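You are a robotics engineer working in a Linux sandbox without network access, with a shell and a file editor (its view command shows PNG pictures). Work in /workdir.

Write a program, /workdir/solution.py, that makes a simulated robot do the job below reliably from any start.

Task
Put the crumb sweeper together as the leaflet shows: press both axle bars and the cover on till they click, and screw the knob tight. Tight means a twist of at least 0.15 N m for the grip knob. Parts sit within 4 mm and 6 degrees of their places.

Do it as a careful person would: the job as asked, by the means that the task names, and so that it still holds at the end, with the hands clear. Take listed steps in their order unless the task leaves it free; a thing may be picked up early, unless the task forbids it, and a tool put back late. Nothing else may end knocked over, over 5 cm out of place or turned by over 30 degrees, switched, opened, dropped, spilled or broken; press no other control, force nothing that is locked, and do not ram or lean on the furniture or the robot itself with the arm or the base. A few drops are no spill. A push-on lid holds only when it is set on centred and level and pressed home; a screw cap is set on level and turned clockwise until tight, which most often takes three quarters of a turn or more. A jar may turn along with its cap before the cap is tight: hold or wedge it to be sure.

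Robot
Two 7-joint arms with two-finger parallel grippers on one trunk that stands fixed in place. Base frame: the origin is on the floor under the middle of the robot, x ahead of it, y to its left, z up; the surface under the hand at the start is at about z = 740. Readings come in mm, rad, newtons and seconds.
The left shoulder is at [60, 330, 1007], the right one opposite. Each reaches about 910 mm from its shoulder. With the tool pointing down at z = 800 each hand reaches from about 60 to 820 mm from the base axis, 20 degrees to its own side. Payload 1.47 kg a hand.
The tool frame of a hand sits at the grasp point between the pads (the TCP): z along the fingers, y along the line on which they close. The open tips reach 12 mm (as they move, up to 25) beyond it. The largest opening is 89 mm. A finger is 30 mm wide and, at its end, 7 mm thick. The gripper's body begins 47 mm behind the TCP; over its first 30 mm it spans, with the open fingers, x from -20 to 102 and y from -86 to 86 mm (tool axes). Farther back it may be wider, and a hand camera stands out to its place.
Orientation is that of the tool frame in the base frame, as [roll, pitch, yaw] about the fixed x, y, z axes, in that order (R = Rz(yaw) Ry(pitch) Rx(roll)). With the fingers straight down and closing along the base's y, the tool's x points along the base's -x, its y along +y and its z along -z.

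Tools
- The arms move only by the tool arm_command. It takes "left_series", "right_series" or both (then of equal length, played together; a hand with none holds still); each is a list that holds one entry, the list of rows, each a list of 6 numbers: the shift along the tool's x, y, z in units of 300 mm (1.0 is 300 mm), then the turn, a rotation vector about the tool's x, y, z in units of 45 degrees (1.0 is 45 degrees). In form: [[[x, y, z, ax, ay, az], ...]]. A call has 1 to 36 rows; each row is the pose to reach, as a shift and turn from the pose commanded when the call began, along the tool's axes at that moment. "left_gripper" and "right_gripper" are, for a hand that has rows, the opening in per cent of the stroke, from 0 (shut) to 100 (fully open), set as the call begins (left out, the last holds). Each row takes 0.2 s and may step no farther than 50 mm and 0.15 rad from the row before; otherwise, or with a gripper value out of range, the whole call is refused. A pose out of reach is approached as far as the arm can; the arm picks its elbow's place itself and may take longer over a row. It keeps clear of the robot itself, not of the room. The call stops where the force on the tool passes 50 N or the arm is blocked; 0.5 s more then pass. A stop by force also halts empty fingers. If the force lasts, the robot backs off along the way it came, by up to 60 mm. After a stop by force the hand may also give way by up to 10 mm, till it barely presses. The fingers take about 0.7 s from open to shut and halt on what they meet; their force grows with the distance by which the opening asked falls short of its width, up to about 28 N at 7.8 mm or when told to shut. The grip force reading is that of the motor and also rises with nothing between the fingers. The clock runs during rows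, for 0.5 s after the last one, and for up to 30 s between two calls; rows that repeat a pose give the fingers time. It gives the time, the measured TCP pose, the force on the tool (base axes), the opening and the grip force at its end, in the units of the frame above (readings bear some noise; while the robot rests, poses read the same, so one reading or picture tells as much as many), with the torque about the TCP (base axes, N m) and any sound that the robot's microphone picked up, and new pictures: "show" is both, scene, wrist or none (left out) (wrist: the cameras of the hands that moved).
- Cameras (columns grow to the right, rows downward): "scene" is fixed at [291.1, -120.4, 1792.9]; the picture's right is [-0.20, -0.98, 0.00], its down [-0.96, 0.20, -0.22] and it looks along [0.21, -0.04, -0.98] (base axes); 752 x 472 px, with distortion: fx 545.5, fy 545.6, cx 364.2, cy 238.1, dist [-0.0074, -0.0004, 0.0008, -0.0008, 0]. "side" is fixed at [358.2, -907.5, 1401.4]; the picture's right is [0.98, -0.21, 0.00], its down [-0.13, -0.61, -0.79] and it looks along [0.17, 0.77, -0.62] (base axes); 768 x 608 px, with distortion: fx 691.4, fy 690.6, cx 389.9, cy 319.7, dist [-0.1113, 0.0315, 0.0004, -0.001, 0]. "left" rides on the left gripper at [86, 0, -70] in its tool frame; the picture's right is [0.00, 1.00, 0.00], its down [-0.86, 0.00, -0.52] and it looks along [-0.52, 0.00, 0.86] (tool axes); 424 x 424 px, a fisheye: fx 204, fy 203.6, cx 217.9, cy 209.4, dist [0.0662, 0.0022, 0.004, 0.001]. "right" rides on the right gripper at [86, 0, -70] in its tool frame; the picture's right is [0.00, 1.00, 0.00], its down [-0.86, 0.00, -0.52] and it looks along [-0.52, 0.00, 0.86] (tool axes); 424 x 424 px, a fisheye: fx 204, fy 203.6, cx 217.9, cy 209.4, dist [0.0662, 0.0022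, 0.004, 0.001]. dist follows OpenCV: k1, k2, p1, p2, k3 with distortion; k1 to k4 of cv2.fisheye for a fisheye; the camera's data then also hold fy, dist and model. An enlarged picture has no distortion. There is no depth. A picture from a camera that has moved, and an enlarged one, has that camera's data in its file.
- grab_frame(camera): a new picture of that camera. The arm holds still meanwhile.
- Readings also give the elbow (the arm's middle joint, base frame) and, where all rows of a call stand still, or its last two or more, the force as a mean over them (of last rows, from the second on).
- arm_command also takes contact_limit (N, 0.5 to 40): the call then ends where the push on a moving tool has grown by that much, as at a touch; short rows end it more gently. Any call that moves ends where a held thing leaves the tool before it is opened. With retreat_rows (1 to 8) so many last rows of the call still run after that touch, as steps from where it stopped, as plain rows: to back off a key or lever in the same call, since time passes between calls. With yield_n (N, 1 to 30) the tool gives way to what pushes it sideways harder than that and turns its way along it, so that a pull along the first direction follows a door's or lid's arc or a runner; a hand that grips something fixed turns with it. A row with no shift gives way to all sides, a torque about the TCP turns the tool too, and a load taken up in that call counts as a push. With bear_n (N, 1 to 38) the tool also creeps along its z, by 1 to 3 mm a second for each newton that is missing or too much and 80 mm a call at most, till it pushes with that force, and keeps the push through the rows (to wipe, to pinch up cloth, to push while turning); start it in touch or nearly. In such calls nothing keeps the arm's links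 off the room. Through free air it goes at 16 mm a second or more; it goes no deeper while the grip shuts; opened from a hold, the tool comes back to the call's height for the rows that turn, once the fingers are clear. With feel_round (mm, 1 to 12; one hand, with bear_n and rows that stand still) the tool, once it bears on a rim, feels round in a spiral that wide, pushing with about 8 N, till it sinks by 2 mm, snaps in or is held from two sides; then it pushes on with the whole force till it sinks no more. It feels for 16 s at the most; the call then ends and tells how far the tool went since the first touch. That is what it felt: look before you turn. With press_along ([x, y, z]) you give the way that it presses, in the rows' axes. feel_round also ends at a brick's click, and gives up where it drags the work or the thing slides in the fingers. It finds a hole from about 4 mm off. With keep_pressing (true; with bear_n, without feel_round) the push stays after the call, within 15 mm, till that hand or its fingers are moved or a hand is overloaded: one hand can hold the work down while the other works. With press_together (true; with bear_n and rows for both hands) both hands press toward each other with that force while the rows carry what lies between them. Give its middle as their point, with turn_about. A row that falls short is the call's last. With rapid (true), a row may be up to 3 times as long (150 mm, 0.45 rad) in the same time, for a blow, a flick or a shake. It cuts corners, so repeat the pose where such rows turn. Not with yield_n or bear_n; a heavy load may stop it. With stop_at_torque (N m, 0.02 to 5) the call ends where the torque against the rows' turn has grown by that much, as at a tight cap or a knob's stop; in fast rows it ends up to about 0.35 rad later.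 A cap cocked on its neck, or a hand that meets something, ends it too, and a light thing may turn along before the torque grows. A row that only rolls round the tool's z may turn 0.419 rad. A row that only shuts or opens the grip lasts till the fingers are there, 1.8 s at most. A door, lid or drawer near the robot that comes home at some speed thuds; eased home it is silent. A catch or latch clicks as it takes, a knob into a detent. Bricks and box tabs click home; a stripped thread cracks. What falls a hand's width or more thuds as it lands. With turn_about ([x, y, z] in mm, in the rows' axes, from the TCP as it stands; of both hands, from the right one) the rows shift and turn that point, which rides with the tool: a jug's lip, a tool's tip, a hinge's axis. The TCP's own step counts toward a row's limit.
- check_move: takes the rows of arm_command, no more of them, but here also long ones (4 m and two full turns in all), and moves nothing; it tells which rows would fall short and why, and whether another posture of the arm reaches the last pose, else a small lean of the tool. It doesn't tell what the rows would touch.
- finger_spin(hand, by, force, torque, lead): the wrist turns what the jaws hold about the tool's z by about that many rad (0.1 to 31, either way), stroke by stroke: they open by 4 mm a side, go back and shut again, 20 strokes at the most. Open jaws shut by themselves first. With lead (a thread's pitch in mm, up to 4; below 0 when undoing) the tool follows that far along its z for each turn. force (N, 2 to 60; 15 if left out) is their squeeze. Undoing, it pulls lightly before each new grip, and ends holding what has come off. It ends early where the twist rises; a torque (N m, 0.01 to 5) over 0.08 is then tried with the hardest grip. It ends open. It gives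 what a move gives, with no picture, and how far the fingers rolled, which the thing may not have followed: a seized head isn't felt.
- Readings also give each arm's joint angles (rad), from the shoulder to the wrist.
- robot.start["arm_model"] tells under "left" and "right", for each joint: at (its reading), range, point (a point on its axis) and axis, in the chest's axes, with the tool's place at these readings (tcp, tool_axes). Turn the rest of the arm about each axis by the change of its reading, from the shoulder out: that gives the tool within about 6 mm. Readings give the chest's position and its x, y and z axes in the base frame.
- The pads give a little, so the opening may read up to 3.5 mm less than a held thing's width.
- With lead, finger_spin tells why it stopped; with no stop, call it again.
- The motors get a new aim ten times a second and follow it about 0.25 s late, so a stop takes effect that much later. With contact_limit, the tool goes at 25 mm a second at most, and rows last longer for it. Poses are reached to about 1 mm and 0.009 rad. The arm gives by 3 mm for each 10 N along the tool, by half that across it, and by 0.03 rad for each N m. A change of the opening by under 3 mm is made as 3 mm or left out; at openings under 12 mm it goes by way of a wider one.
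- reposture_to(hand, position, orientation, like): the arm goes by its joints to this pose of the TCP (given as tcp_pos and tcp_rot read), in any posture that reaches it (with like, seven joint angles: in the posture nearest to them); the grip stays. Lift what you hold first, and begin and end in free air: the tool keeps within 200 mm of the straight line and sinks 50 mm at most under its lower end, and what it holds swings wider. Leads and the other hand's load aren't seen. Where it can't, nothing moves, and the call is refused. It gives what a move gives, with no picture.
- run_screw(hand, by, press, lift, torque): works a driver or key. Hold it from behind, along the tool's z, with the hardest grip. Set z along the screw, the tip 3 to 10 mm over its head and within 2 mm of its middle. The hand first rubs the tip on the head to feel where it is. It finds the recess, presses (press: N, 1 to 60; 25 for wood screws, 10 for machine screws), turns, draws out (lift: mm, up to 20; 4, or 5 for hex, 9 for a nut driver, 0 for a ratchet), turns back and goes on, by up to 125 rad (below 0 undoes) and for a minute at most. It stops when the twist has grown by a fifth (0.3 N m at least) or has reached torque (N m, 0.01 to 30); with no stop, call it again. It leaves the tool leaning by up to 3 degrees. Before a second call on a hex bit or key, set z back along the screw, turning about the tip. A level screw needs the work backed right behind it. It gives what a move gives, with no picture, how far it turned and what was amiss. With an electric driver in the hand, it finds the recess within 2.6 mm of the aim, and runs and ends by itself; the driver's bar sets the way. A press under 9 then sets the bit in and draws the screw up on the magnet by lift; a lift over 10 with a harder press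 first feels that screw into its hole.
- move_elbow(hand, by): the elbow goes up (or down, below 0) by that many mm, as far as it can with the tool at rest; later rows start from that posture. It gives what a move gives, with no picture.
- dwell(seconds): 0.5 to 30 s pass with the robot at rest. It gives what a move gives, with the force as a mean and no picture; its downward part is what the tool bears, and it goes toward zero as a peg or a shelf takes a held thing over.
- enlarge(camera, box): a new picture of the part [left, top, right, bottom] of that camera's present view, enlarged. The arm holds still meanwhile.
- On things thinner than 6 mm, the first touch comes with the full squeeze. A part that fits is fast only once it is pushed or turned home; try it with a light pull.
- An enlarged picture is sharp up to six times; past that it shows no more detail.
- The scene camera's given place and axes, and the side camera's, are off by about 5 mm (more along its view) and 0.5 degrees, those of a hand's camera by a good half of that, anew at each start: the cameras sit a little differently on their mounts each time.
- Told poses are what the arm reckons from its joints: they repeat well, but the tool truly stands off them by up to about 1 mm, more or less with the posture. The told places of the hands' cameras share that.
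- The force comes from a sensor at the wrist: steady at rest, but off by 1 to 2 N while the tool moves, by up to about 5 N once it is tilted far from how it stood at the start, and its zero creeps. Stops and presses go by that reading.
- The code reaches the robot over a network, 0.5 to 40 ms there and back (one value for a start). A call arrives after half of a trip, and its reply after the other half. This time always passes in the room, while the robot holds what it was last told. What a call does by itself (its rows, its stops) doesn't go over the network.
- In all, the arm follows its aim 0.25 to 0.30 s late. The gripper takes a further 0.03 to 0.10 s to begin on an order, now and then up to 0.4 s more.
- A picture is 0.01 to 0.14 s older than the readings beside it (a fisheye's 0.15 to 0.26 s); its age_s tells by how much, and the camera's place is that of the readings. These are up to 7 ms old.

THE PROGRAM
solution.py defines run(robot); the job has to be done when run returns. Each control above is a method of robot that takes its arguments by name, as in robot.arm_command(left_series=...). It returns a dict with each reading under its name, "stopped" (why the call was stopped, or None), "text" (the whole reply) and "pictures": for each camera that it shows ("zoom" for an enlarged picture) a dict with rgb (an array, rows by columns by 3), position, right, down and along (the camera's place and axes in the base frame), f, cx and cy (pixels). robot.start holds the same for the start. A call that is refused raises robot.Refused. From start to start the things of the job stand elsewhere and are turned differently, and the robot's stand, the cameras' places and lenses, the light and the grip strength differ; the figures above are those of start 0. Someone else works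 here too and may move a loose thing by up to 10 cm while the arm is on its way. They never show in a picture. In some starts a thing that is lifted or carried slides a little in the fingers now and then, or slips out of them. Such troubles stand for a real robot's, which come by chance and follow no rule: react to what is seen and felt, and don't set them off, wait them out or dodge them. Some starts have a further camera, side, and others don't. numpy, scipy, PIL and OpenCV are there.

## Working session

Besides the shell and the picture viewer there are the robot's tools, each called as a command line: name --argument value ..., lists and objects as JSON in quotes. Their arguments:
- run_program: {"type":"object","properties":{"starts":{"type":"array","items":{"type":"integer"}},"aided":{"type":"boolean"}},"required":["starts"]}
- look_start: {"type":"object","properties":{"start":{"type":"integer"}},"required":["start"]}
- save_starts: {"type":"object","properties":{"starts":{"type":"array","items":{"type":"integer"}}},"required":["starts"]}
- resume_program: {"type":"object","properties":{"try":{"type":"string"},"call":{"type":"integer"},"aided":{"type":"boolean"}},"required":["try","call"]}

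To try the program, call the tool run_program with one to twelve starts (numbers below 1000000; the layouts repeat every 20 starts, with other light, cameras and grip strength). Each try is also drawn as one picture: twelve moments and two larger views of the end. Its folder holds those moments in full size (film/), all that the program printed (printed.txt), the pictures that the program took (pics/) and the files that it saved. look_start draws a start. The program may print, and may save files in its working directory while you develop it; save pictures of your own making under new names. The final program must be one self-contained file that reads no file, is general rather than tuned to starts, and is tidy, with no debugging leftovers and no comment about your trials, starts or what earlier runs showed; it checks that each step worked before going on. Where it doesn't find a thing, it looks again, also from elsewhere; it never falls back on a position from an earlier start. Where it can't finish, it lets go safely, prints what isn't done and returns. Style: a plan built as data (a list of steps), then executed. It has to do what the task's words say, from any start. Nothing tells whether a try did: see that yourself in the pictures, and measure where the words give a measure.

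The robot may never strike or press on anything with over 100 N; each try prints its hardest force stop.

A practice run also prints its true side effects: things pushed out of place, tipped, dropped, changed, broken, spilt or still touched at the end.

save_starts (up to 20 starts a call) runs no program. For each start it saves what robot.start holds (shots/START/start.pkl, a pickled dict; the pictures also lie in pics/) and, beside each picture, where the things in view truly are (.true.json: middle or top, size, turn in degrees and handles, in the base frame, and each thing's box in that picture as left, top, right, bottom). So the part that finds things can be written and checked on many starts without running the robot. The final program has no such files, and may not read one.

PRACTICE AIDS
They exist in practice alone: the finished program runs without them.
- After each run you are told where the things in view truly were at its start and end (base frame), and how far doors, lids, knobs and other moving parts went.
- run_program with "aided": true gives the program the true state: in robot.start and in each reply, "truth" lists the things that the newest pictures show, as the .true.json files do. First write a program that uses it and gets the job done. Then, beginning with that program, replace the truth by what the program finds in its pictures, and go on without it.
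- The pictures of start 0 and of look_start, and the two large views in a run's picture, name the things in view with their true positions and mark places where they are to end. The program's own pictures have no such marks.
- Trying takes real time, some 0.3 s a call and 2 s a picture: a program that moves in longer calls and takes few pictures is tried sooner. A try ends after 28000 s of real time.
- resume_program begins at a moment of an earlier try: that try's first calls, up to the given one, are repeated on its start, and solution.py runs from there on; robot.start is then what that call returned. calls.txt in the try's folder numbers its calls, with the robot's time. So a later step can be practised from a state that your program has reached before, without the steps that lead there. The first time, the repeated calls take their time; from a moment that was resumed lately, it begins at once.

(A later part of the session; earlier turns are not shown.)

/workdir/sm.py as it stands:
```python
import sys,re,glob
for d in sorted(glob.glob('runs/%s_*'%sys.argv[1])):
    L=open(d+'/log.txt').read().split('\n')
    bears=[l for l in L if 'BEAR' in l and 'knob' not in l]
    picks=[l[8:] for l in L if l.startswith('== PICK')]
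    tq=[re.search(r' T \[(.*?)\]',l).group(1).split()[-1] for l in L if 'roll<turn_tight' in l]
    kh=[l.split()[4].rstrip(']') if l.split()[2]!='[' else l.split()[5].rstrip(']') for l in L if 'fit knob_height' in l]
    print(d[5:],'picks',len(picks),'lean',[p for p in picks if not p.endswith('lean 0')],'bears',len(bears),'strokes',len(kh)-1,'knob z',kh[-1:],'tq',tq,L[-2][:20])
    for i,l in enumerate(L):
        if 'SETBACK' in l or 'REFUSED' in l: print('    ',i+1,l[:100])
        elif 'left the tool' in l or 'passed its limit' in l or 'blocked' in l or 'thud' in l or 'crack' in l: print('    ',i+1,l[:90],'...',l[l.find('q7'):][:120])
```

run_program --starts '[109,110,111,112,113,114,115,116,117,118,119,101]'

```text
start 109: the program ran to its end; ended at 556 s after 370 calls; force stops 0; side effects: none; picture: runs/016_start109/film.png
truly, at the start (base frame, mm): sweeper chassis middle [428.0, -85.0, 754.0], turned -97.0 degrees; wheel axle middle [406.0, 315.0, 749.0], turned -138.0 degrees; brush roller middle [584.0, -73.0, 752.0], turned -58.0 degrees; crumb pan middle [583.0, 293.0, 752.0], turned -59.0 degrees; wheel axle middle [343.0, 94.0, 749.0], turned 160.0 degrees; brush roller middle [477.0, 141.0, 752.0], turned 10.0 degrees; crumb pan middle [568.0, 159.0, 752.0], turned -83.0 degrees; brush comb middle [409.0, 132.0, 751.0], turned -167.0 degrees; axle bar middle [339.0, -83.0, 745.0], turned -83.0 degrees; axle bar middle [278.0, -13.0, 745.0], turned 93.0 degrees; sweeper cover middle [511.0, -363.0, 762.0], turned 61.0 degrees; grip knob middle [563.0, -191.0, 757.0], turned -95.0 degrees; leaflet middle [804.0, -7.0, 873.0], turned -84.0 degrees
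truly, at the end (base frame, mm): sweeper chassis middle [432.0, -86.0, 754.0], turned -96.0 degrees; wheel axle middle [424.0, -163.0, 749.0], turned -96.0 degrees; brush roller middle [430.0, -104.0, 752.0], turned -95.0 degrees; crumb pan middle [427.0, -135.0, 755.0], turned -96.0 degrees; wheel axle middle [439.0, -9.0, 749.0], turned 84.0 degrees; brush roller middle [433.0, -67.0, 752.0], turned 84.0 degrees; crumb pan middle [435.0, -38.0, 755.0], turned -95.0 degrees; brush comb middle [432.0, -86.0, 758.0], turned -96.0 degrees; axle bar middle [473.0, -90.0, 765.0], turned -96.0 degrees; axle bar middle [391.0, -82.0, 765.0], turned 85.0 degrees; sweeper cover middle [432.0, -86.0, 778.0], turned 84.0 degrees; grip knob middle [432.0, -86.0, 806.0], turned -49.0 degrees; white dish middle [535.0, 745.0, 748.0], turned -90.0 degrees; toothpick pot middle [330.0, 815.0, 770.0], turned -90.0 degrees; tasting cup middle [305.0, -840.0, 757.0], turned -90.0 degrees; funnel lid middle [395.0, -850.0, 748.0], turned -90.0 degrees
axle bar: the axle bar is not where it was

start 110: the program ran to its end; ended at 646 s after 416 calls; force stops 0; side effects: none; picture: runs/016_start110/film.png
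truly, at the start (base frame, mm): sweeper chassis middle [697.0, -101.0, 754.0], turned 92.0 degrees; wheel axle middle [512.0, -196.0, 749.0], turned -13.0 degrees; brush roller middle [764.0, 57.0, 752.0], turned -130.0 degrees; crumb pan middle [611.0, 196.0, 752.0], turned 15.0 degrees; wheel axle middle [634.0, 86.0, 749.0], turned -118.0 degrees; brush roller middle [490.0, 98.0, 752.0], turned -164.0 degrees; crumb pan middle [744.0, 182.0, 752.0], turned -139.0 degrees; brush comb middle [421.0, 156.0, 751.0], turned 24.0 degrees; axle bar middle [475.0, -6.0, 745.0], turned 158.0 degrees; axle bar middle [398.0, -207.0, 745.0], turned -79.0 degrees; sweeper cover middle [647.0, -381.0, 762.0], turned -82.0 degrees; grip knob middle [496.0, -303.0, 757.0], turned -57.0 degrees
truly, at the end (base frame, mm): sweeper chassis middle [707.0, -97.0, 754.0], turned 90.0 degrees; wheel axle middle [706.0, -20.0, 749.0], turned -90.0 degrees; brush roller middle [706.0, -116.0, 752.0], turned -90.0 degrees; crumb pan middle [706.0, -48.0, 755.0], turned 90.0 degrees; wheel axle middle [707.0, -174.0, 749.0], turned -90.0 degrees; brush roller middle [706.0, -78.0, 752.0], turned 90.0 degrees; crumb pan middle [706.0, -146.0, 755.0], turned -90.0 degrees; brush comb middle [706.0, -97.0, 758.0], turned -90.0 degrees; axle bar middle [666.0, -97.0, 765.0], turned -90.0 degrees; axle bar middle [748.0, -97.0, 765.0], turned -90.0 degrees; sweeper cover middle [707.0, -97.0, 778.0], turned -90.0 degrees; grip knob middle [707.0, -97.0, 806.0], turned -51.0 degrees; white dish middle [685.0, 695.0, 748.0], turned -90.0 degrees

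start 111: the program ran to its end; ended at 561 s after 365 calls; force stops 0; side effects: none; picture: runs/016_start111/film.png
truly, at the start (base frame, mm): sweeper chassis middle [500.0, -207.0, 754.0], turned -180.0 degrees; wheel axle middle [660.0, -101.0, 749.0], turned 163.0 degrees; brush roller middle [394.0, 182.0, 752.0], turned 6.0 degrees; crumb pan middle [518.0, 203.0, 752.0], turned 104.0 degrees; wheel axle middle [480.0, 21.0, 749.0], turned -57.0 degrees; brush roller middle [493.0, -66.0, 752.0], turned 82.0 degrees; crumb pan middle [588.0, 36.0, 752.0], turned -94.0 degrees; brush comb middle [607.0, 133.0, 751.0], turned 99.0 degrees; axle bar middle [369.0, -134.0, 745.0], turned -89.0 degrees; axle bar middle [327.0, -82.0, 745.0], turned -95.0 degrees; sweeper cover middle [521.0, -433.0, 762.0], turned 163.0 degrees; grip knob middle [326.0, -298.0, 757.0], turned -17.0 degrees; leaflet middle [822.0, -240.0, 873.0], turned -96.0 degrees
truly, at the end (base frame, mm): sweeper chassis middle [503.0, -205.0, 754.0], turned -176.0 degrees; wheel axle middle [426.0, -211.0, 749.0], turned -176.0 degrees; brush roller middle [484.0, -207.0, 752.0], turned 5.0 degrees; crumb pan middle [453.0, -208.0, 755.0], turned 4.0 degrees; wheel axle middle [580.0, -199.0, 749.0], turned 4.0 degrees; brush roller middle [522.0, -204.0, 752.0], turned -175.0 degrees; crumb pan middle [552.0, -201.0, 755.0], turned 4.0 degrees; brush comb middle [503.0, -204.0, 758.0], turned 4.0 degrees; axle bar middle [499.0, -164.0, 765.0], turned 5.0 degrees; axle bar middle [506.0, -246.0, 765.0], turned -175.0 degrees; sweeper cover middle [503.0, -205.0, 778.0], turned -175.0 degrees; grip knob middle [503.0, -205.0, 806.0], turned -8.0 degrees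; toothpick pot middle [380.0, 715.0, 770.0], turned -90.0 degrees; white dish middle [585.0, 645.0, 748.0], turned -90.0 degrees; vinegar cruet middle [510.0, 795.0, 783.0], turned -90.0 degrees

start 112: the program ran to its end; ended at 592 s after 400 calls; force stops 0; side effects: none; picture: runs/016_start112/film.png
truly, at the start (base frame, mm): sweeper chassis middle [539.0, -232.0, 754.0], turned -86.0 degrees; wheel axle middle [618.0, -35.0, 749.0], turned -105.0 degrees; brush roller middle [536.0, 178.0, 752.0], turned 59.0 degrees; crumb pan middle [528.0, -42.0, 752.0], turned -2.0 degrees; wheel axle middle [641.0, 104.0, 749.0], turned 180.0 degrees; brush roller middle [560.0, 43.0, 752.0], turned 58.0 degrees; crumb pan middle [741.0, -17.0, 752.0], turned -73.0 degrees; brush comb middle [437.0, 59.0, 751.0], turned -81.0 degrees; axle bar middle [693.0, -220.0, 745.0], turned -34.0 degrees; axle bar middle [398.0, -288.0, 745.0], turned 106.0 degrees; sweeper cover middle [697.0, -510.0, 762.0], turned 172.0 degrees; grip knob middle [506.0, -511.0, 757.0], turned -126.0 degrees
truly, at the end (base frame, mm): sweeper chassis middle [544.0, -231.0, 754.0], turned -85.0 degrees; wheel axle middle [538.0, -155.0, 749.0], turned -85.0 degrees; brush roller middle [544.0, -251.0, 752.0], turned 95.0 degrees; crumb pan middle [540.0, -182.0, 755.0], turned -84.0 degrees; wheel axle middle [550.0, -309.0, 749.0], turned -85.0 degrees; brush roller middle [542.0, -213.0, 752.0], turned 95.0 degrees; crumb pan middle [547.0, -281.0, 755.0], turned -85.0 degrees; brush comb middle [543.0, -232.0, 758.0], turned -85.0 degrees; axle bar middle [503.0, -235.0, 765.0], turned 95.0 degrees; axle bar middle [585.0, -228.0, 765.0], turned -85.0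 degrees; sweeper cover middle [544.0, -231.0, 778.0], turned -85.0 degrees; grip knob middle [544.0, -231.0, 806.0], turned -118.0 degrees; white dish middle [635.0, 595.0, 748.0], turned -90.0 degrees

start 113: the program ran to its end; ended at 539 s after 367 calls; force stops 0; side effects: none; picture: runs/016_start113/film.png
truly, at the start (base frame, mm): sweeper chassis middle [525.0, -20.0, 754.0], turned -84.0 degrees; wheel axle middle [516.0, 130.0, 749.0], turned 91.0 degrees; brush roller middle [648.0, -29.0, 752.0], turned -113.0 degrees; crumb pan middle [523.0, 317.0, 752.0], turned 47.0 degrees; wheel axle middle [460.0, 164.0, 749.0], turned 89.0 degrees; brush roller middle [674.0, 161.0, 752.0], turned -76.0 degrees; crumb pan middle [672.0, 66.0, 752.0], turned 143.0 degrees; brush comb middle [684.0, 264.0, 751.0], turned 171.0 degrees; axle bar middle [441.0, -92.0, 745.0], turned -86.0 degrees; axle bar middle [387.0, 8.0, 745.0], turned -94.0 degrees; sweeper cover middle [626.0, -332.0, 762.0], turned 103.0 degrees; grip knob middle [419.0, -238.0, 757.0], turned 25.0 degrees; leaflet middle [836.0, -189.0, 873.0], turned -91.0 degrees
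truly, at the end (base frame, mm): sweeper chassis middle [529.0, -24.0, 754.0], turned -83.0 degrees; wheel axle middle [539.0, -100.0, 749.0], turned 98.0 degrees; brush roller middle [531.0, -43.0, 752.0], turned 97.0 degrees; crumb pan middle [523.0, 25.0, 755.0], turned 98.0 degrees; wheel axle middle [520.0, 53.0, 749.0], turned 98.0 degrees; brush roller middle [526.0, -5.0, 752.0], turned -82.0 degrees; crumb pan middle [535.0, -73.0, 755.0], turned 98.0 degrees; brush comb middle [529.0, -24.0, 758.0], turned 97.0 degrees; axle bar middle [489.0, -29.0, 765.0], turned -83.0 degrees; axle bar middle [570.0, -19.0, 765.0], turned -82.0 degrees; sweeper cover middle [529.0, -24.0, 778.0], turned 97.0 degrees; grip knob middle [529.0, -24.0, 806.0], turned 86.0 degrees; toothpick pot middle [430.0, 815.0, 770.0], turned -90.0 degrees; tasting cup middle [405.0, -840.0, 757.0], turned -90.0 degrees; white dish middle [635.0, 745.0, 748.0], turned -90.0 degrees; funnel lid middle [495.0, -850.0, 748.0], turned -90.0 degrees

start 114: the program ran to its end; ended at 555 s after 369 calls; force stops 0; side effects: none; picture: runs/016_start114/film.png
truly, at the start (base frame, mm): sweeper chassis middle [540.0, -150.0, 754.0], turned -90.0 degrees; wheel axle middle [506.0, 34.0, 749.0], turned -35.0 degrees; brush roller middle [595.0, 125.0, 752.0], turned -93.0 degrees; crumb pan middle [605.0, 219.0, 752.0], turned 137.0 degrees; wheel axle middle [400.0, -37.0, 749.0], turned 101.0 degrees; brush roller middle [434.0, 141.0, 752.0], turned -166.0 degrees; crumb pan middle [602.0, 29.0, 752.0], turned 81.0 degrees; brush comb middle [401.0, -89.0, 751.0], turned -70.0 degrees; axle bar middle [404.0, -218.0, 745.0], turned 142.0 degrees; axle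 bar middle [653.0, -216.0, 745.0], turned 118.0 degrees; sweeper cover middle [568.0, -459.0, 762.0], turned -4.0 degrees; grip knob middle [480.0, -334.0, 757.0], turned 33.0 degrees; leaflet middle [874.0, -25.0, 873.0], turned -90.0 degrees
truly, at the end (base frame, mm): sweeper chassis middle [550.0, -148.0, 754.0], turned -90.0 degrees; wheel axle middle [548.0, -72.0, 749.0], turned -90.0 degrees; brush roller middle [549.0, -168.0, 752.0], turned -90.0 degrees; crumb pan middle [549.0, -198.0, 755.0], turned 90.0 degrees; wheel axle middle [549.0, -226.0, 749.0], turned 90.0 degrees; brush roller middle [549.0, -130.0, 752.0], turned 90.0 degrees; crumb pan middle [549.0, -100.0, 755.0], turned 91.0 degrees; brush comb middle [549.0, -149.0, 758.0], turned -90.0 degrees; axle bar middle [509.0, -149.0, 765.0], turned 90.0 degrees; axle bar middle [591.0, -148.0, 765.0], turned -90.0 degrees; sweeper cover middle [550.0, -148.0, 778.0], turned 90.0 degrees; grip knob middle [550.0, -148.0, 806.0], turned 36.0 degrees; white dish middle [635.0, 645.0, 748.0], turned -90.0 degrees
brush roller: the brush roller is not where it was

start 115: the program ran to its end; ended at 547 s after 373 calls; force stops 0; side effects: none; picture: runs/016_start115/film.png
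truly, at the start (base frame, mm): sweeper chassis middle [481.0, -105.0, 754.0], turned -91.0 degrees; wheel axle middle [399.0, 52.0, 749.0], turned 26.0 degrees; brush roller middle [658.0, 142.0, 752.0], turned -18.0 degrees; crumb pan middle [604.0, 39.0, 752.0], turned -6.0 degrees; wheel axle middle [555.0, 136.0, 749.0], turned 141.0 degrees; brush roller middle [309.0, 65.0, 752.0], turned -10.0 degrees; crumb pan middle [642.0, -88.0, 752.0], turned -98.0 degrees; brush comb middle [467.0, 179.0, 751.0], turned 159.0 degrees; axle bar middle [399.0, -131.0, 745.0], turned -93.0 degrees; axle bar middle [331.0, -180.0, 745.0], turned -90.0 degrees; sweeper cover middle [559.0, -360.0, 762.0], turned -24.0 degrees; grip knob middle [637.0, -191.0, 757.0], turned 107.0 degrees
truly, at the end (base frame, mm): sweeper chassis middle [487.0, -100.0, 754.0], turned -90.0 degrees; wheel axle middle [487.0, -23.0, 749.0], turned 90.0 degrees; brush roller middle [487.0, -119.0, 752.0], turned -90.0 degrees; crumb pan middle [487.0, -51.0, 755.0], turned 90.0 degrees; wheel axle middle [487.0, -177.0, 749.0], turned 90.0 degrees; brush roller middle [488.0, -81.0, 752.0], turned 90.0 degrees; crumb pan middle [487.0, -149.0, 755.0], turned -90.0 degrees; brush comb middle [487.0, -100.0, 758.0], turned 90.0 degrees; axle bar middle [446.0, -100.0, 765.0], turned -90.0 degrees; axle bar middle [528.0, -100.0, 765.0], turned -90.0 degrees; sweeper cover middle [487.0, -100.0, 778.0], turned -90.0 degrees; grip knob middle [487.0, -100.0, 806.0], turned 107.0 degrees; toothpick pot middle [380.0, 715.0, 770.0], turned -90.0 degrees; white dish middle [585.0, 645.0, 748.0], turned -90.0 degrees; vinegar cruet middle [510.0, 795.0, 783.0], turned -90.0 degrees

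start 116: the program ran to its end; ended at 388 s after 300 calls; force stops 0; side effects: none; picture: runs/016_start116/film.png
truly, at the start (base frame, mm): sweeper chassis middle [574.0, 1.0, 754.0], turned 162.0 degrees; wheel axle middle [264.0, -39.0, 749.0], turned 41.0 degrees; brush roller middle [503.0, 110.0, 752.0], turned -86.0 degrees; crumb pan middle [436.0, 294.0, 752.0], turned -113.0 degrees; wheel axle middle [541.0, 323.0, 749.0], turned 28.0 degrees; brush roller middle [657.0, 248.0, 752.0], turned -35.0 degrees; crumb pan middle [400.0, 72.0, 752.0], turned -96.0 degrees; brush comb middle [369.0, 143.0, 751.0], turned -94.0 degrees; axle bar middle [331.0, -20.0, 745.0], turned -90.0 degrees; axle bar middle [392.0, -110.0, 745.0], turned -101.0 degrees; sweeper cover middle [556.0, -221.0, 762.0], turned 139.0 degrees; grip knob middle [358.0, -373.0, 757.0], turned 23.0 degrees; leaflet middle [802.0, -90.0, 873.0], turned -89.0 degrees
truly, at the end (base frame, mm): sweeper chassis middle [574.0, 1.0, 754.0], turned 162.0 degrees; wheel axle middle [501.0, 25.0, 749.0], turned -18.0 degrees; brush roller middle [503.0, 110.0, 752.0], turned -86.0 degrees; crumb pan middle [436.0, 294.0, 752.0], turned -113.0 degrees; wheel axle middle [522.0, 199.0, 749.0], turned 90.0 degrees; brush roller middle [657.0, 248.0, 752.0], turned -35.0 degrees; crumb pan middle [400.0, 72.0, 752.0], turned -96.0 degrees; brush comb middle [369.0, 143.0, 751.0], turned -94.0 degrees; axle bar middle [331.0, -20.0, 745.0], turned -90.0 degrees; axle bar middle [392.0, -110.0, 745.0], turned -101.0 degrees; sweeper cover middle [556.0, -221.0, 762.0], turned 139.0 degrees; grip knob middle [358.0, -373.0, 757.0], turned 23.0 degrees; white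 dish middle [535.0, 745.0, 748.0], turned -90.0 degrees; toothpick pot middle [330.0, 815.0, 770.0], turned -90.0 degrees; tasting cup middle [305.0, -840.0, 757.0], turned -90.0 degrees; funnel lid middle [395.0, -850.0, 748.0], turned -90.0 degrees
wheel axle: no hand gets the wheel axle to its place
wheel axle: no hand gets the wheel axle to its place
wheel axle: no hand gets the wheel axle to its place
wheel axle: no hand gets the wheel axle to its place
wheel axle: no hand gets the wheel axle to its place
wheel axle: no hand gets the wheel axle to its place
Not done: lay_in wheel axle, lay_in brush roller, lay_in brush roller, lay_in comb, lay_in crumb pan, lay_in crumb pan, lay_in axle bar, press_home axle bar, lay_in axle bar, press_home axle bar, lay_in cover, press_home cover, start_thread grip knob, tighten grip knob

start 117: the program ran to its end; ended at 569 s after 375 calls; force stops 0; side effects: none; picture: runs/016_start117/film.png
truly, at the start (base frame, mm): sweeper chassis middle [419.0, -79.0, 754.0], turned 0.0 degrees; wheel axle middle [369.0, 9.0, 749.0], turned -97.0 degrees; brush roller middle [632.0, -83.0, 752.0], turned -81.0 degrees; crumb pan middle [669.0, 186.0, 752.0], turned -123.0 degrees; wheel axle middle [320.0, 115.0, 749.0], turned 169.0 degrees; brush roller middle [501.0, 63.0, 752.0], turned -122.0 degrees; crumb pan middle [612.0, 60.0, 752.0], turned -91.0 degrees; brush comb middle [403.0, 204.0, 751.0], turned 107.0 degrees; axle bar middle [440.0, -294.0, 745.0], turned 45.0 degrees; axle bar middle [298.0, -82.0, 745.0], turned 91.0 degrees; sweeper cover middle [630.0, -405.0, 762.0], turned -98.0 degrees; grip knob middle [551.0, -219.0, 757.0], turned -168.0 degrees
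truly, at the end (base frame, mm): sweeper chassis middle [425.0, -79.0, 754.0], turned 3.0 degrees; wheel axle middle [502.0, -75.0, 749.0], turned -177.0 degrees; brush roller middle [406.0, -80.0, 752.0], turned 3.0 degrees; crumb pan middle [376.0, -81.0, 755.0], turned -177.0 degrees; wheel axle middle [348.0, -83.0, 749.0], turned -177.0 degrees; brush roller middle [444.0, -78.0, 752.0], turned -177.0 degrees; crumb pan middle [474.0, -77.0, 755.0], turned 3.0 degrees; brush comb middle [425.0, -80.0, 758.0], turned -177.0 degrees; axle bar middle [427.0, -120.0, 765.0], turned 3.0 degrees; axle bar middle [423.0, -38.0, 765.0], turned -177.0 degrees; sweeper cover middle [425.0, -79.0, 778.0], turned 3.0 degrees; grip knob middle [425.0, -79.0, 806.0], turned -116.0 degrees; toothpick pot middle [380.0, 715.0, 770.0], turned -90.0 degrees; white dish middle [585.0, 645.0, 748.0], turned -90.0 degrees; soy sauce cruet middle [420.0, 800.0, 783.0], turned -90.0 degrees; vinegar cruet middle [510.0, 795.0, 783.0], turned -90.0 degrees
cover: the cover is not in the fingers

start 118: the program ran to its end; ended at 554 s after 371 calls; force stops 0; side effects: none; picture: runs/016_start118/film.png
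truly, at the start (base frame, mm): sweeper chassis middle [588.0, -9.0, 754.0], turned 90.0 degrees; wheel axle middle [515.0, 367.0, 749.0], turned -129.0 degrees; brush roller middle [627.0, 151.0, 752.0], turned 69.0 degrees; crumb pan middle [344.0, 191.0, 752.0], turned -25.0 degrees; wheel axle middle [417.0, 270.0, 749.0], turned -90.0 degrees; brush roller middle [627.0, 253.0, 752.0], turned -25.0 degrees; crumb pan middle [402.0, 86.0, 752.0], turned -56.0 degrees; brush comb middle [518.0, 136.0, 751.0], turned -2.0 degrees; axle bar middle [399.0, -101.0, 745.0], turned -91.0 degrees; axle bar middle [317.0, -74.0, 745.0], turned 97.0 degrees; sweeper cover middle [572.0, -242.0, 762.0], turned 10.0 degrees; grip knob middle [487.0, 20.0, 757.0], turned 122.0 degrees
truly, at the end (base frame, mm): sweeper chassis middle [598.0, -8.0, 754.0], turned 92.0 degrees; wheel axle middle [599.0, -86.0, 749.0], turned -88.0 degrees; brush roller middle [597.0, 11.0, 752.0], turned 91.0 degrees; crumb pan middle [599.0, -57.0, 755.0], turned -88.0 degrees; wheel axle middle [596.0, 69.0, 749.0], turned -89.0 degrees; brush roller middle [598.0, -27.0, 752.0], turned -88.0 degrees; crumb pan middle [596.0, 41.0, 755.0], turned -88.0 degrees; brush comb middle [598.0, -8.0, 758.0], turned 92.0 degrees; axle bar middle [639.0, -7.0, 765.0], turned -88.0 degrees; axle bar middle [557.0, -10.0, 765.0], turned 92.0 degrees; sweeper cover middle [598.0, -8.0, 778.0], turned -88.0 degrees; grip knob middle [598.0, -8.0, 806.0], turned 128.0 degrees; tasting cup middle [355.0, -790.0, 757.0], turned -90.0 degrees; funnel lid middle [445.0, -800.0, 748.0], turned -90.0 degrees; filter disc middle [540.0, -805.0, 767.0], turned -90.0 degrees; tasting cup middle [355.0, -865.0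, 757.0], turned -90.0 degrees
crumb pan: the crumb pan is not where it was

start 119: the program ran to its end; ended at 594 s after 408 calls; force stops 0; side effects: none; picture: runs/016_start119/film.png
truly, at the start (base frame, mm): sweeper chassis middle [564.0, -151.0, 754.0], turned 90.0 degrees; wheel axle middle [256.0, 107.0, 749.0], turned -1.0 degrees; brush roller middle [603.0, 15.0, 752.0], turned -29.0 degrees; crumb pan middle [694.0, 156.0, 752.0], turned 65.0 degrees; wheel axle middle [515.0, 77.0, 749.0], turned 157.0 degrees; brush roller middle [424.0, 225.0, 752.0], turned 83.0 degrees; crumb pan middle [549.0, 176.0, 752.0], turned 34.0 degrees; brush comb middle [395.0, 91.0, 751.0], turned 161.0 degrees; axle bar middle [318.0, -99.0, 745.0], turned -88.0 degrees; axle bar middle [267.0, -90.0, 745.0], turned -103.0 degrees; sweeper cover middle [413.0, -155.0, 762.0], turned 97.0 degrees; grip knob middle [391.0, -372.0, 757.0], turned -2.0 degrees; leaflet middle [808.0, -110.0, 873.0], turned -93.0 degrees
truly, at the end (base frame, mm): sweeper chassis middle [575.0, -141.0, 754.0], turned 90.0 degrees; wheel axle middle [575.0, -64.0, 749.0], turned -90.0 degrees; brush roller middle [574.0, -122.0, 752.0], turned -89.0 degrees; crumb pan middle [576.0, -191.0, 755.0], turned 90.0 degrees; wheel axle middle [576.0, -218.0, 749.0], turned 90.0 degrees; brush roller middle [575.0, -160.0, 752.0], turned 90.0 degrees; crumb pan middle [574.0, -93.0, 755.0], turned 90.0 degrees; brush comb middle [575.0, -141.0, 758.0], turned 90.0 degrees; axle bar middle [616.0, -141.0, 765.0], turned -90.0 degrees; axle bar middle [534.0, -141.0, 765.0], turned -90.0 degrees; sweeper cover middle [575.0, -141.0, 778.0], turned 90.0 degrees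; grip knob middle [575.0, -141.0, 806.0], turned 3.0 degrees; white dish middle [535.0, 745.0, 748.0], turned -90.0 degrees; toothpick pot middle [330.0, 815.0, 770.0], turned -90.0 degrees; tasting cup middle [305.0, -840.0, 757.0], turned -90.0 degrees; funnel lid middle [395.0, -850.0, 748.0], turned -90.0 degrees

start 101: the program ran to its end; ended at 530 s after 362 calls; force stops 0; side effects: none; picture: runs/016_start101/film.png
truly, at the start (base frame, mm): sweeper chassis middle [415.0, -49.0, 754.0], turned -71.0 degrees; wheel axle middle [458.0, 155.0, 749.0], turned 63.0 degrees; brush roller middle [295.0, 134.0, 752.0], turned -39.0 degrees; crumb pan middle [556.0, 88.0, 752.0], turned 75.0 degrees; wheel axle middle [551.0, -114.0, 749.0], turned 31.0 degrees; brush roller middle [245.0, -43.0, 752.0], turned -4.0 degrees; crumb pan middle [576.0, 221.0, 752.0], turned -24.0 degrees; brush comb middle [342.0, 218.0, 751.0], turned -96.0 degrees; axle bar middle [610.0, -135.0, 745.0], turned 85.0 degrees; axle bar middle [295.0, -39.0, 745.0], turned -95.0 degrees; sweeper cover middle [513.0, -357.0, 762.0], turned -42.0 degrees; grip knob middle [342.0, -320.0, 757.0], turned -69.0 degrees; leaflet middle [787.0, -132.0, 873.0], turned -91.0 degrees
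truly, at the end (base frame, mm): sweeper chassis middle [421.0, -45.0, 754.0], turned -71.0 degrees; wheel axle middle [396.0, 27.0, 749.0], turned 109.0 degrees; brush roller middle [427.0, -63.0, 752.0], turned 109.0 degrees; crumb pan middle [406.0, 1.0, 755.0], turned 109.0 degrees; wheel axle middle [447.0, -118.0, 749.0], turned 109.0 degrees; brush roller middle [415.0, -27.0, 752.0], turned 109.0 degrees; crumb pan middle [437.0, -92.0, 755.0], turned -71.0 degrees; brush comb middle [421.0, -45.0, 758.0], turned -71.0 degrees; axle bar middle [460.0, -32.0, 765.0], turned 109.0 degrees; axle bar middle [383.0, -58.0, 765.0], turned -71.0 degrees; sweeper cover middle [421.0, -45.0, 778.0], turned -71.0 degrees; grip knob middle [421.0, -45.0, 806.0], turned -49.0 degrees; toothpick pot middle [330.0, 765.0, 770.0], turned -90.0 degrees; white dish middle [535.0, 695.0, 748.0], turned -90.0 degrees; vinegar cruet middle [460.0, 845.0, 783.0], turned -90.0 degrees; tasting cup middle [305.0, -890.0, 757.0], turned -90.0 degrees
```

```bash
cd /workdir; cp -r src src_v1; python3 sm.py 016 | grep -v "rise<press_home" | cut -c1-230; grep -B6 "SETBACK the cover is not in" runs/016_start117/log.txt | cut -c1-200
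```

```text
016_start101 picks 11 lean [] bears 10 strokes 10 knob z ['48.16'] tq ['0.2', '0.26'] END real 1104 s
016_start109 picks 12 lean [] bears 10 strokes 10 knob z ['47.72'] tq ['0.26'] END real 1080 s
     269 SETBACK the axle bar is not where it was
016_start110 picks 14 lean ['brush roller left lean 0.15'] bears 10 strokes 10 knob z ['48.10'] tq ['0.21', '0.24'] END real 1177 s
016_start111 picks 11 lean [] bears 10 strokes 10 knob z ['48.23'] tq ['0.26'] END real 1124 s
016_start112 picks 13 lean ['crumb pan right lean 0.3'] bears 11 strokes 10 knob z ['47.97'] tq ['0.23', '0.24'] END real 1161 s
016_start113 picks 11 lean [] bears 10 strokes 10 knob z ['48.12'] tq ['0.27'] END real 1063 s
016_start114 picks 12 lean [] bears 10 strokes 10 knob z ['48.12'] tq ['0.21', '0.28'] END real 1080 s
     118 SETBACK the brush roller is not where it was
016_start115 picks 11 lean [] bears 11 strokes 10 knob z ['48.15'] tq ['0.22', '0.28'] END real 1080 s
016_start116 picks 19 lean [] bears 1 strokes -1 knob z [] tq [] END real 764 s
     110 SETBACK no hand gets the wheel axle to its place
     178 SETBACK no hand gets the wheel axle to its place
     246 SETBACK no hand gets the wheel axle to its place
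     314 SETBACK no hand gets the wheel axle to its place
     382 SETBACK no hand gets the wheel axle to its place
     450 SETBACK no hand gets the wheel axle to its place
016_start117 picks 12 lean [] bears 10 strokes 10 knob z ['48.48'] tq ['0.25'] END real 1190 s
     360 #218 313s pick<pick<fetch r [630.50 -404.80 808.00] yaw -8.02 tilt 0.11 F [-0.4  0.4  2.1] ... q7 0.01 STOP row 4 (the held thing left the tool; the commanded pose is now the measured one
     361 SETBACK the cover is not in the fingers
     362 #219 314s rise<free_hand<run r [630.80 -405.00 837.30] yaw -8.02 tilt 0.11 F [ 0.   0.3 -0 ... q7 0.01 STOP row 3 (the held thing left the tool; the commanded pose is now the measured one
     407 #248 362s bear<_bear<press_home r [426.40 -79.00 799.00] yaw 90.93 tilt 0.03 F [-0.1  0.2  ... q7 -0.87 heard: snap STOP row 3 (the held thing left the tool; the commanded pose is now the measured one
016_start118 picks 12 lean [] bears 10 strokes 10 knob z ['48.01'] tq ['0.28'] END real 1154 s
     230 SETBACK the crumb pan is not where it was
016_start119 picks 12 lean ['crumb pan left lean 0.15'] bears 15 strokes 10 knob z ['48.53'] tq ['0.25', '0.29'] END real 1136 s
#214 pic right look<sight<pick
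      fit sight [630.33 -405.26 740.02] yaw -98.28 tilt 0.03 sup 0.84 n 427
#215 308s pick<pick<fetch r [630.90 -404.90 814.80] yaw -8.02 tilt 0.11 F [-0.2  0.4 -0.1] T [-0.06 -0.04 -0.01] o 50.7 q7 0.01
#216 310s lower<pick<pick r [630.70 -405.10 786.10] yaw -8.02 tilt 0.11 F [-0.3  0.5  0. ] T [-0.08 -0.05  0.  ] o 50.7 q7 0.01
#217 311s grip<pick<pick r [630.70 -405.20 786.30] yaw -8.08 tilt 0.11 F [0.  0.3 0.4] T [ 0.09  0.01 -0.02] o 34.0 q7 0.01
#218 313s pick<pick<fetch r [630.50 -404.80 808.00] yaw -8.02 tilt 0.11 F [-0.4  0.4  2.1] T [-0.04 -0.03 -0.01] o 0.0 q7 0.01 STOP row 4 (the held thing left the tool; the commanded pose is now the m
SETBACK the cover is not in the fingers
```

View /workdir/runs/016_start116/film/00.png

```text
The path /workdir/runs/016_start116/film/00.png does not exist. Please provide a valid path.
```

```bash
cd /workdir && ls && wc -l src/*.py && cat mk.sh && cat src/a_head.py src/b_solid.py src/c_parts.py
```

```text
cal.pkl
devlib.py
dv.py
dx.py
e1.py
e1_old.py
e2.py
e3.py
e4.py
m1.py
m10.py
m11.py
m12.py
m13.py
m14.py
m15.py
m16.py
m17.py
m18.py
m19.py
m2.py
m20.py
m3.py
m4.py
m5.py
m6.py
m7.py
m8.py
m9.py
mk.sh
mont.py
mount9.pkl
ortho.py
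pfit.py
pics
runs
shots
sm.py
solution.py
src
src_v1
start0
tl.py
v
   73 src/a_head.py
  111 src/b_solid.py
   97 src/c_parts.py
  164 src/d_view.py
  110 src/e_find.py
  152 src/f_hand.py
  132 src/g_bench.py
  369 src/h_skills.py
   68 src/i_plan.py
 1276 total
#!/bin/bash
# development build: library parts + logging + experiment
cat src/*.py dx.py "$@" > solution.py; python3 -c "exec(open('solution.py').read())"
"""Assembles the crumb sweeper as its leaflet shows.

Every part is known by a small solid model. Parts are found by colour in a plan view of the table
and then measured by fitting the model's edges to a hand camera's picture. A held part and the
place it goes to are measured in the same picture, and each part is set down by touch.
Lengths are in mm, forces in N, angles in rad.
"""
import functools
import itertools
import math
from collections import namedtuple

import cv2
import numpy as np
from scipy.spatial.transform import Rotation

TABLE_Z = 740.0
EX, EY, EZ = np.eye(3)
SIDES = (1, -1)
QUARTER = math.pi / 2


# ---------------------------------------------------------------- poses (4 x 4 matrices)

def pose(position=(0, 0, 0), turn=(0, 0, 0)):
    T = np.eye(4)
    T[:3, :3] = Rotation.from_rotvec(np.array(turn, float)).as_matrix()
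    T[:3, 3] = position
    return T


def flat(x, y, z, yaw=0.0):
    return pose((x, y, z), (0, 0, yaw))


FINGERS_DOWN = pose(turn=(math.pi, 0, 0))


def inverse(T):
    return np.linalg.inv(T)


def carry(T, points):
    return points @ T[:3, :3].T + T[:3, 3]


def raised(T, height):
    return pose((0, 0, height)) @ T


def levelled(T):
    return flat(*T[:3, 3], yaw_of(T))


def turn_of(T):
    return Rotation.from_matrix(T[:3, :3]).as_rotvec()


def yaw_of(T):
    return math.atan2(T[1, 0], T[0, 0])


def wrap(angle, period=2 * math.pi):
    return (angle + period / 2) % period - period / 2


def norm(v):
    return float(np.linalg.norm(v))


def unit(v):
    return v / np.maximum(np.linalg.norm(v, axis=-1, keepdims=True), 1e-9)


# ---------------------------------------------------------------- solid models

# Rough colour of each surface; only the sense of the contrast between two of them is used.
PAINT = {"table": (115, 115, 100), "grey": (72, 80, 90), "black": (28, 29, 32),
         "white": (175, 185, 188), "steel": (140, 148, 155), "yellow": (140, 120, 25),
         "green": (45, 110, 70), "blue": (35, 72, 125), "navy": (18, 40, 75),
         "red": (145, 40, 42), "bristle": (50, 47, 36), "unknown": (0, 0, 0)}
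PAINTS = list(PAINT)
COLOUR_AXES = np.array([[1 / 3, 1 / 3, 1 / 3], [1, -1, 0], [-0.5, -0.5, 1]], np.float32)
TINTS = np.array(list(PAINT.values()), np.float32) @ COLOUR_AXES.T
TABLE, UNKNOWN = PAINTS.index("table"), PAINTS.index("unknown")


class Solid:
    """A convex body spanned between rings of equally many corners."""

    def __init__(self, paint, rings):
        rings = np.array(rings, float)
        m, n = rings.shape[:2]
        self.rings = rings
        self.paint = PAINTS.index(paint)
        self.corners = rings.reshape(-1, 3)
        a, b = rings[:-1], np.roll(rings[1:], -1, 1)
        sides = np.cross(b - a, rings[1:] - np.roll(rings[:-1], -1, 1)).reshape(-1, 3)
        caps = [np.cross(r - r[0], np.roll(r, -1, 0) - r[0]).sum(0) for r in rings[[0, -1]]]
        self.normals = unit(np.vstack([sides, caps]))
        on_face = np.vstack([a.reshape(-1, 3), rings[0, 0], rings[-1, 0]])
        outward = np.sign((self.normals * (on_face - self.corners.mean(0))).sum(1))
        self.normals *= outward[:, None]
        self.offsets = (self.normals * on_face).sum(1)
        edges = []
        for i in range(m):
            for j in range(n):
                below = (i - 1) * n + j if i else (m - 1) * n
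                above = i * n + j if i < m - 1 else (m - 1) * n + 1
                edges.append((i * n + j, i * n + (j + 1) % n, below, above))
                if i < m - 1:
                    edges.append((i * n + j, (i + 1) * n + j, i * n + j, i * n + (j - 1) % n))
        self.edges = np.array(edges)
        faces = self.normals[self.edges[:, 2:]]
        self.sharp = (faces[:, 0] * faces[:, 1]).sum(1) < 0.8
        self.centre = (self.corners.min(0) + self.corners.max(0)) / 2
        self.radius = np.linalg.norm(self.corners - self.centre, axis=1).max()

    def moved(self, T):
        return Solid(PAINTS[self.paint], carry(T, self.rings))


def box(paint, xs, ys, zs):
    outline = [(xs[0], ys[0]), (xs[1], ys[0]), (xs[1], ys[1]), (xs[0], ys[1])]
    return Solid(paint, [[(x, y, z) for x, y in outline] for z in zs])


def turned(paint, profile, axis=2, at=(0, 0, 0), sides=28):
    """A body of revolution; the profile lists (place along the axis, radius)."""
    angles = np.arange(sides) * 2 * math.pi / sides
    rings = [np.c_[r * np.cos(angles), r * np.sin(angles), np.full(sides, h)] for h, r in profile]
    return Solid(paint, np.roll(rings, axis - 2, 2) + at)


def rounded(paint, levels):
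    """A block with round upright corners; levels list (z, half length, half width, radius)."""
    rings = []
    for z, x, y, r in levels:
        rings.append([(sx * (x - r) + r * math.cos(a), sy * (y - r) + r * math.sin(a), z)
                      for k, (sx, sy) in enumerate([(1, 1), (-1, 1), (-1, -1), (1, -1)])
                      for a in (k + np.arange(4) / 3) * math.pi / 2])
    return Solid(paint, rings)


def first_hits(bodies, eye, rays):
    """Distance, paint and surface normal of what each ray meets; bodies are (solids, pose)."""
    reach = np.full(len(rays), np.inf)
    paint = np.full(len(rays), TABLE)
    normal = np.tile(EZ, (len(rays), 1))
    for solids, T in bodies:
        start, along = carry(inverse(T), eye), rays @ T[:3, :3]
        for solid in solids:
            to_centre = solid.centre - start
            near = np.flatnonzero(to_centre @ to_centre - (along @ to_centre) ** 2 < solid.radius ** 2)
            if not near.size:
                continue
            slope = along[near] @ solid.normals.T
            slope[slope == 0] = 1e-12
            crossing = (solid.offsets - solid.normals @ start) / slope
            entries = np.where(slope < 0, crossing, -np.inf)
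            face, entry = entries.argmax(1), entries.max(1)
            leave = np.where(slope > 0, crossing, np.inf).min(1)
            hit = (entry < leave) & (entry > 0) & (entry < reach[near])
            reach[near[hit]] = entry[hit]
            paint[near[hit]] = solid.paint
            normal[near[hit]] = solid.normals[face[hit]] @ T[:3, :3].T
    return reach, paint, normal


def edge_samples(solids, eye, spacing):
    """Points and directions along the creases and outlines that face the eye (model axes)."""
    points, tangents = [], []
    for solid in solids:
        facing = (solid.normals @ eye > solid.offsets)[solid.edges[:, 2:]]
        shown = (facing[:, 0] != facing[:, 1]) | (facing[:, 0] & solid.sharp)
        a, b = solid.corners[solid.edges[shown, 0]], solid.corners[solid.edges[shown, 1]]
        lengths = np.linalg.norm(b - a, axis=1)
        counts = np.diff(np.round(np.r_[0, np.cumsum(lengths)] / spacing)).astype(int)
        which = np.repeat(np.arange(len(a)), counts)
        share = (np.arange(len(which)) - (np.cumsum(counts) - counts)[which] + 0.5) / counts[which]
        points.append(a[which] + share[:, None] * (b - a)[which])
        tangents.append(unit(b - a)[which])
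    return np.vstack(points), np.vstack(tangents)



# ---------------------------------------------------------------- the parts (x is the long axis)

def slab(paint, outline, ys):
    return Solid(paint, [[(x, y, z) for x, z in outline] for y in ys])


def chassis_solids():
    notches = [(-77, 2.85, 6.6), (-19, 2.85, 9.8), (0, 4.35, 11), (19, 2.85, 9.8), (77, 2.85, 6.6)]
    stops = [-96] + [x + k * half for x, half, _ in notches for k in (-1, 1)] + [96]
    solids = []
    for s in SIDES:
        rail = (s * 36, s * 46)
        for a, b in zip(stops[::2], stops[1::2]):
            solids.append(slab("grey", [(a, 0), (b, 0), (b, 18), (b - 2, 20), (a + 2, 20), (a, 18)], rail))
        solids += [box("grey", (x - half, x + half), rail, (0, floor)) for x, half, floor in notches]
        solids += [turned("grey", [(20, 2), (26.2, 2), (27, 1.4)], at=(t * 49, s * 41, 0), sides=10) for t in SIDES]
        solids += [box("grey", (s * a, s * b), (-36, 36), (0, top))
                   for a, b, top in [(32, 34, 8), (34, 62, 3), (62, 64, 8), (92, 96, 8.3)]]
    return solids


def spindle_solids(body, radius, end, end_from, end_radius, bevel):
    solids = [turned(body, [(-end_from, radius), (end_from, radius)], 0)]
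    for s in SIDES:
        rim = [(end_from, -bevel), (end_from + bevel, 0), (34.9 - bevel, 0), (34.9, -bevel)]
        solids.append(turned(end, [(s * x, end_radius + r) for x, r in rim], 0))
        solids.append(turned("steel", [(s * 34.9, 2.5), (s * 44.4, 2.5), (s * 45, 1.9)], 0, sides=12))
    return solids


def finger_solids(opening, paint="black"):
    """The two fingers in the tool's axes; what lies farther back only hides things."""
    def blade(half, end, r):
        arc = [(half - r + r * math.cos(a), end - r + r * math.sin(a)) for a in np.arange(4) * math.pi / 6]
        return [(half, end - 40)] + arc + [(-x, z) for x, z in arc[::-1]] + [(-half, end - 40)]

    tip, y = tip_reach(opening), opening / 2
    solids = []
    for s in SIDES:
        solids += [slab(paint, blade(14.6, tip - 1.5, 3.2), (s * y, s * (y + 2))),
                   slab(paint, blade(15.6, tip, 4.1), (s * (y + 2), s * (y + 6.9))),
                   box(paint, (-7.7, 7.7), (s * (y + 6.9), s * (y + 13.85)), (tip - 45, tip - 11.8)),
                   box("unknown", (-22, 22), (s * (y - 1), s * (y + 45)), (-70, tip - 38))]
    return solids + [box("unknown", (-30, 35), (-90, 90), (-200, -47))]


def tip_reach(opening):
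    """How far the finger tips stand beyond the TCP."""
    return float(np.interp(opening, [0, 16, 30, 40, 50, 70, 80, 89], [25, 25.2, 24.9, 24, 22.7, 18.7, 15.6, 12.3]))


class Kind:
    """A kind of part. It is gripped across `width` with the finger tips at the pose `tips`;
    `rest` is its origin's height over the table, `period` the turn after which it looks the same."""

    def __init__(self, name, solids, width, tips, rest=0.0, period=math.pi):
        self.name, self.solids, self.width, self.tips = name, solids, width, tips
        self.rest, self.period = rest, period
        self.high = np.vstack([solid.corners for solid in solids]).max(0)

    def turns(self):
        return [flat(0, 0, 0, yaw) for yaw in np.arange(0, 6.2, self.period or QUARTER / 2)]

    def grip(self):
        """The part's pose in the tool's axes when it is held as meant."""
        return inverse(self.tips @ FINGERS_DOWN @ flat(0, 0, -tip_reach(self.width)))

    def gap(self, T, points):
        """Distance of these points from the part's outline on the table."""
        local = np.abs(carry(inverse(levelled(T)), points)[..., :2])
        return np.linalg.norm(np.maximum(local - self.high[:2], 0), axis=-1)

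    def outline(self, T):
        steps = np.linspace(-1, 1, 7)
        return carry(T, np.array([(x, y, 0) for x in steps for y in steps]) * self.high)


CHASSIS = Kind("chassis", chassis_solids(), 10, flat(0, 41, 4))
AXLE = Kind("wheel axle", spindle_solids("white", 5, "black", 27, 9, 1), 10, flat(0, 0, -4.5), rest=9)
ROLLER = Kind("brush roller", spindle_solids("bristle", 11.5, "yellow", 31.7, 11.9, 0.65), 23.5, flat(0, 0, -4.5),
              rest=12)
COMB = Kind("comb", [box("green", (-34.9, 34.9), (-4, 4), (0, 22.8)), box("green", (-31, 31), (-4.6, 4.6), (1.5, 14.5))]
            + [box("green", (s * 34.9, s * 44.7), (-4, 4), (5.3, 13.4)) for s in SIDES], 8, flat(0, 0, 15))
PAN = Kind("crumb pan", [rounded("blue", [(0, 33.2, 12.1, 2.5), (1.2, 34.3, 13.25, 3.7), (23.5, 35, 13.5, 3.7),
                                          (24, 34.6, 13, 3.2)]),
                         rounded("navy", [(23, 33.2, 11.75, 2), (24.05, 33.2, 11.75, 2)])], 27, flat(0, 0, 16.5))
BAR = Kind("axle bar", [box("white", (-93, 93), (-5, 5), (0, 10))]
           + [turned("black", [(9, 2.6), (10.05, 2.6)], at=(s * 49, 0, 0), sides=12) for s in SIDES],
           10, flat(-21, 0, 4))
COVER = Kind("cover", [box("red", (-99.4, 99.4), (-49.35, 49.35), (0, 17.4)),
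                       turned("red", [(17.4, 16.1), (31.5, 16.1), (32.5, 15.1)]),
                       turned("steel", [(32.5, 4), (43.2, 4), (44, 3.2)], sides=14)], 33, flat(0, 0, 20, QUARTER))
KNOB = Kind("grip knob", [turned("black", [(0, 14.1), (10, 14.1)]),
                          turned("black", [(10, 13), (18.6, 20.3), (23, 21.9), (31.2, 21.9), (32.7, 19.4), (35, 10)])],
            43.5, flat(0, 0, 17), period=0)
```

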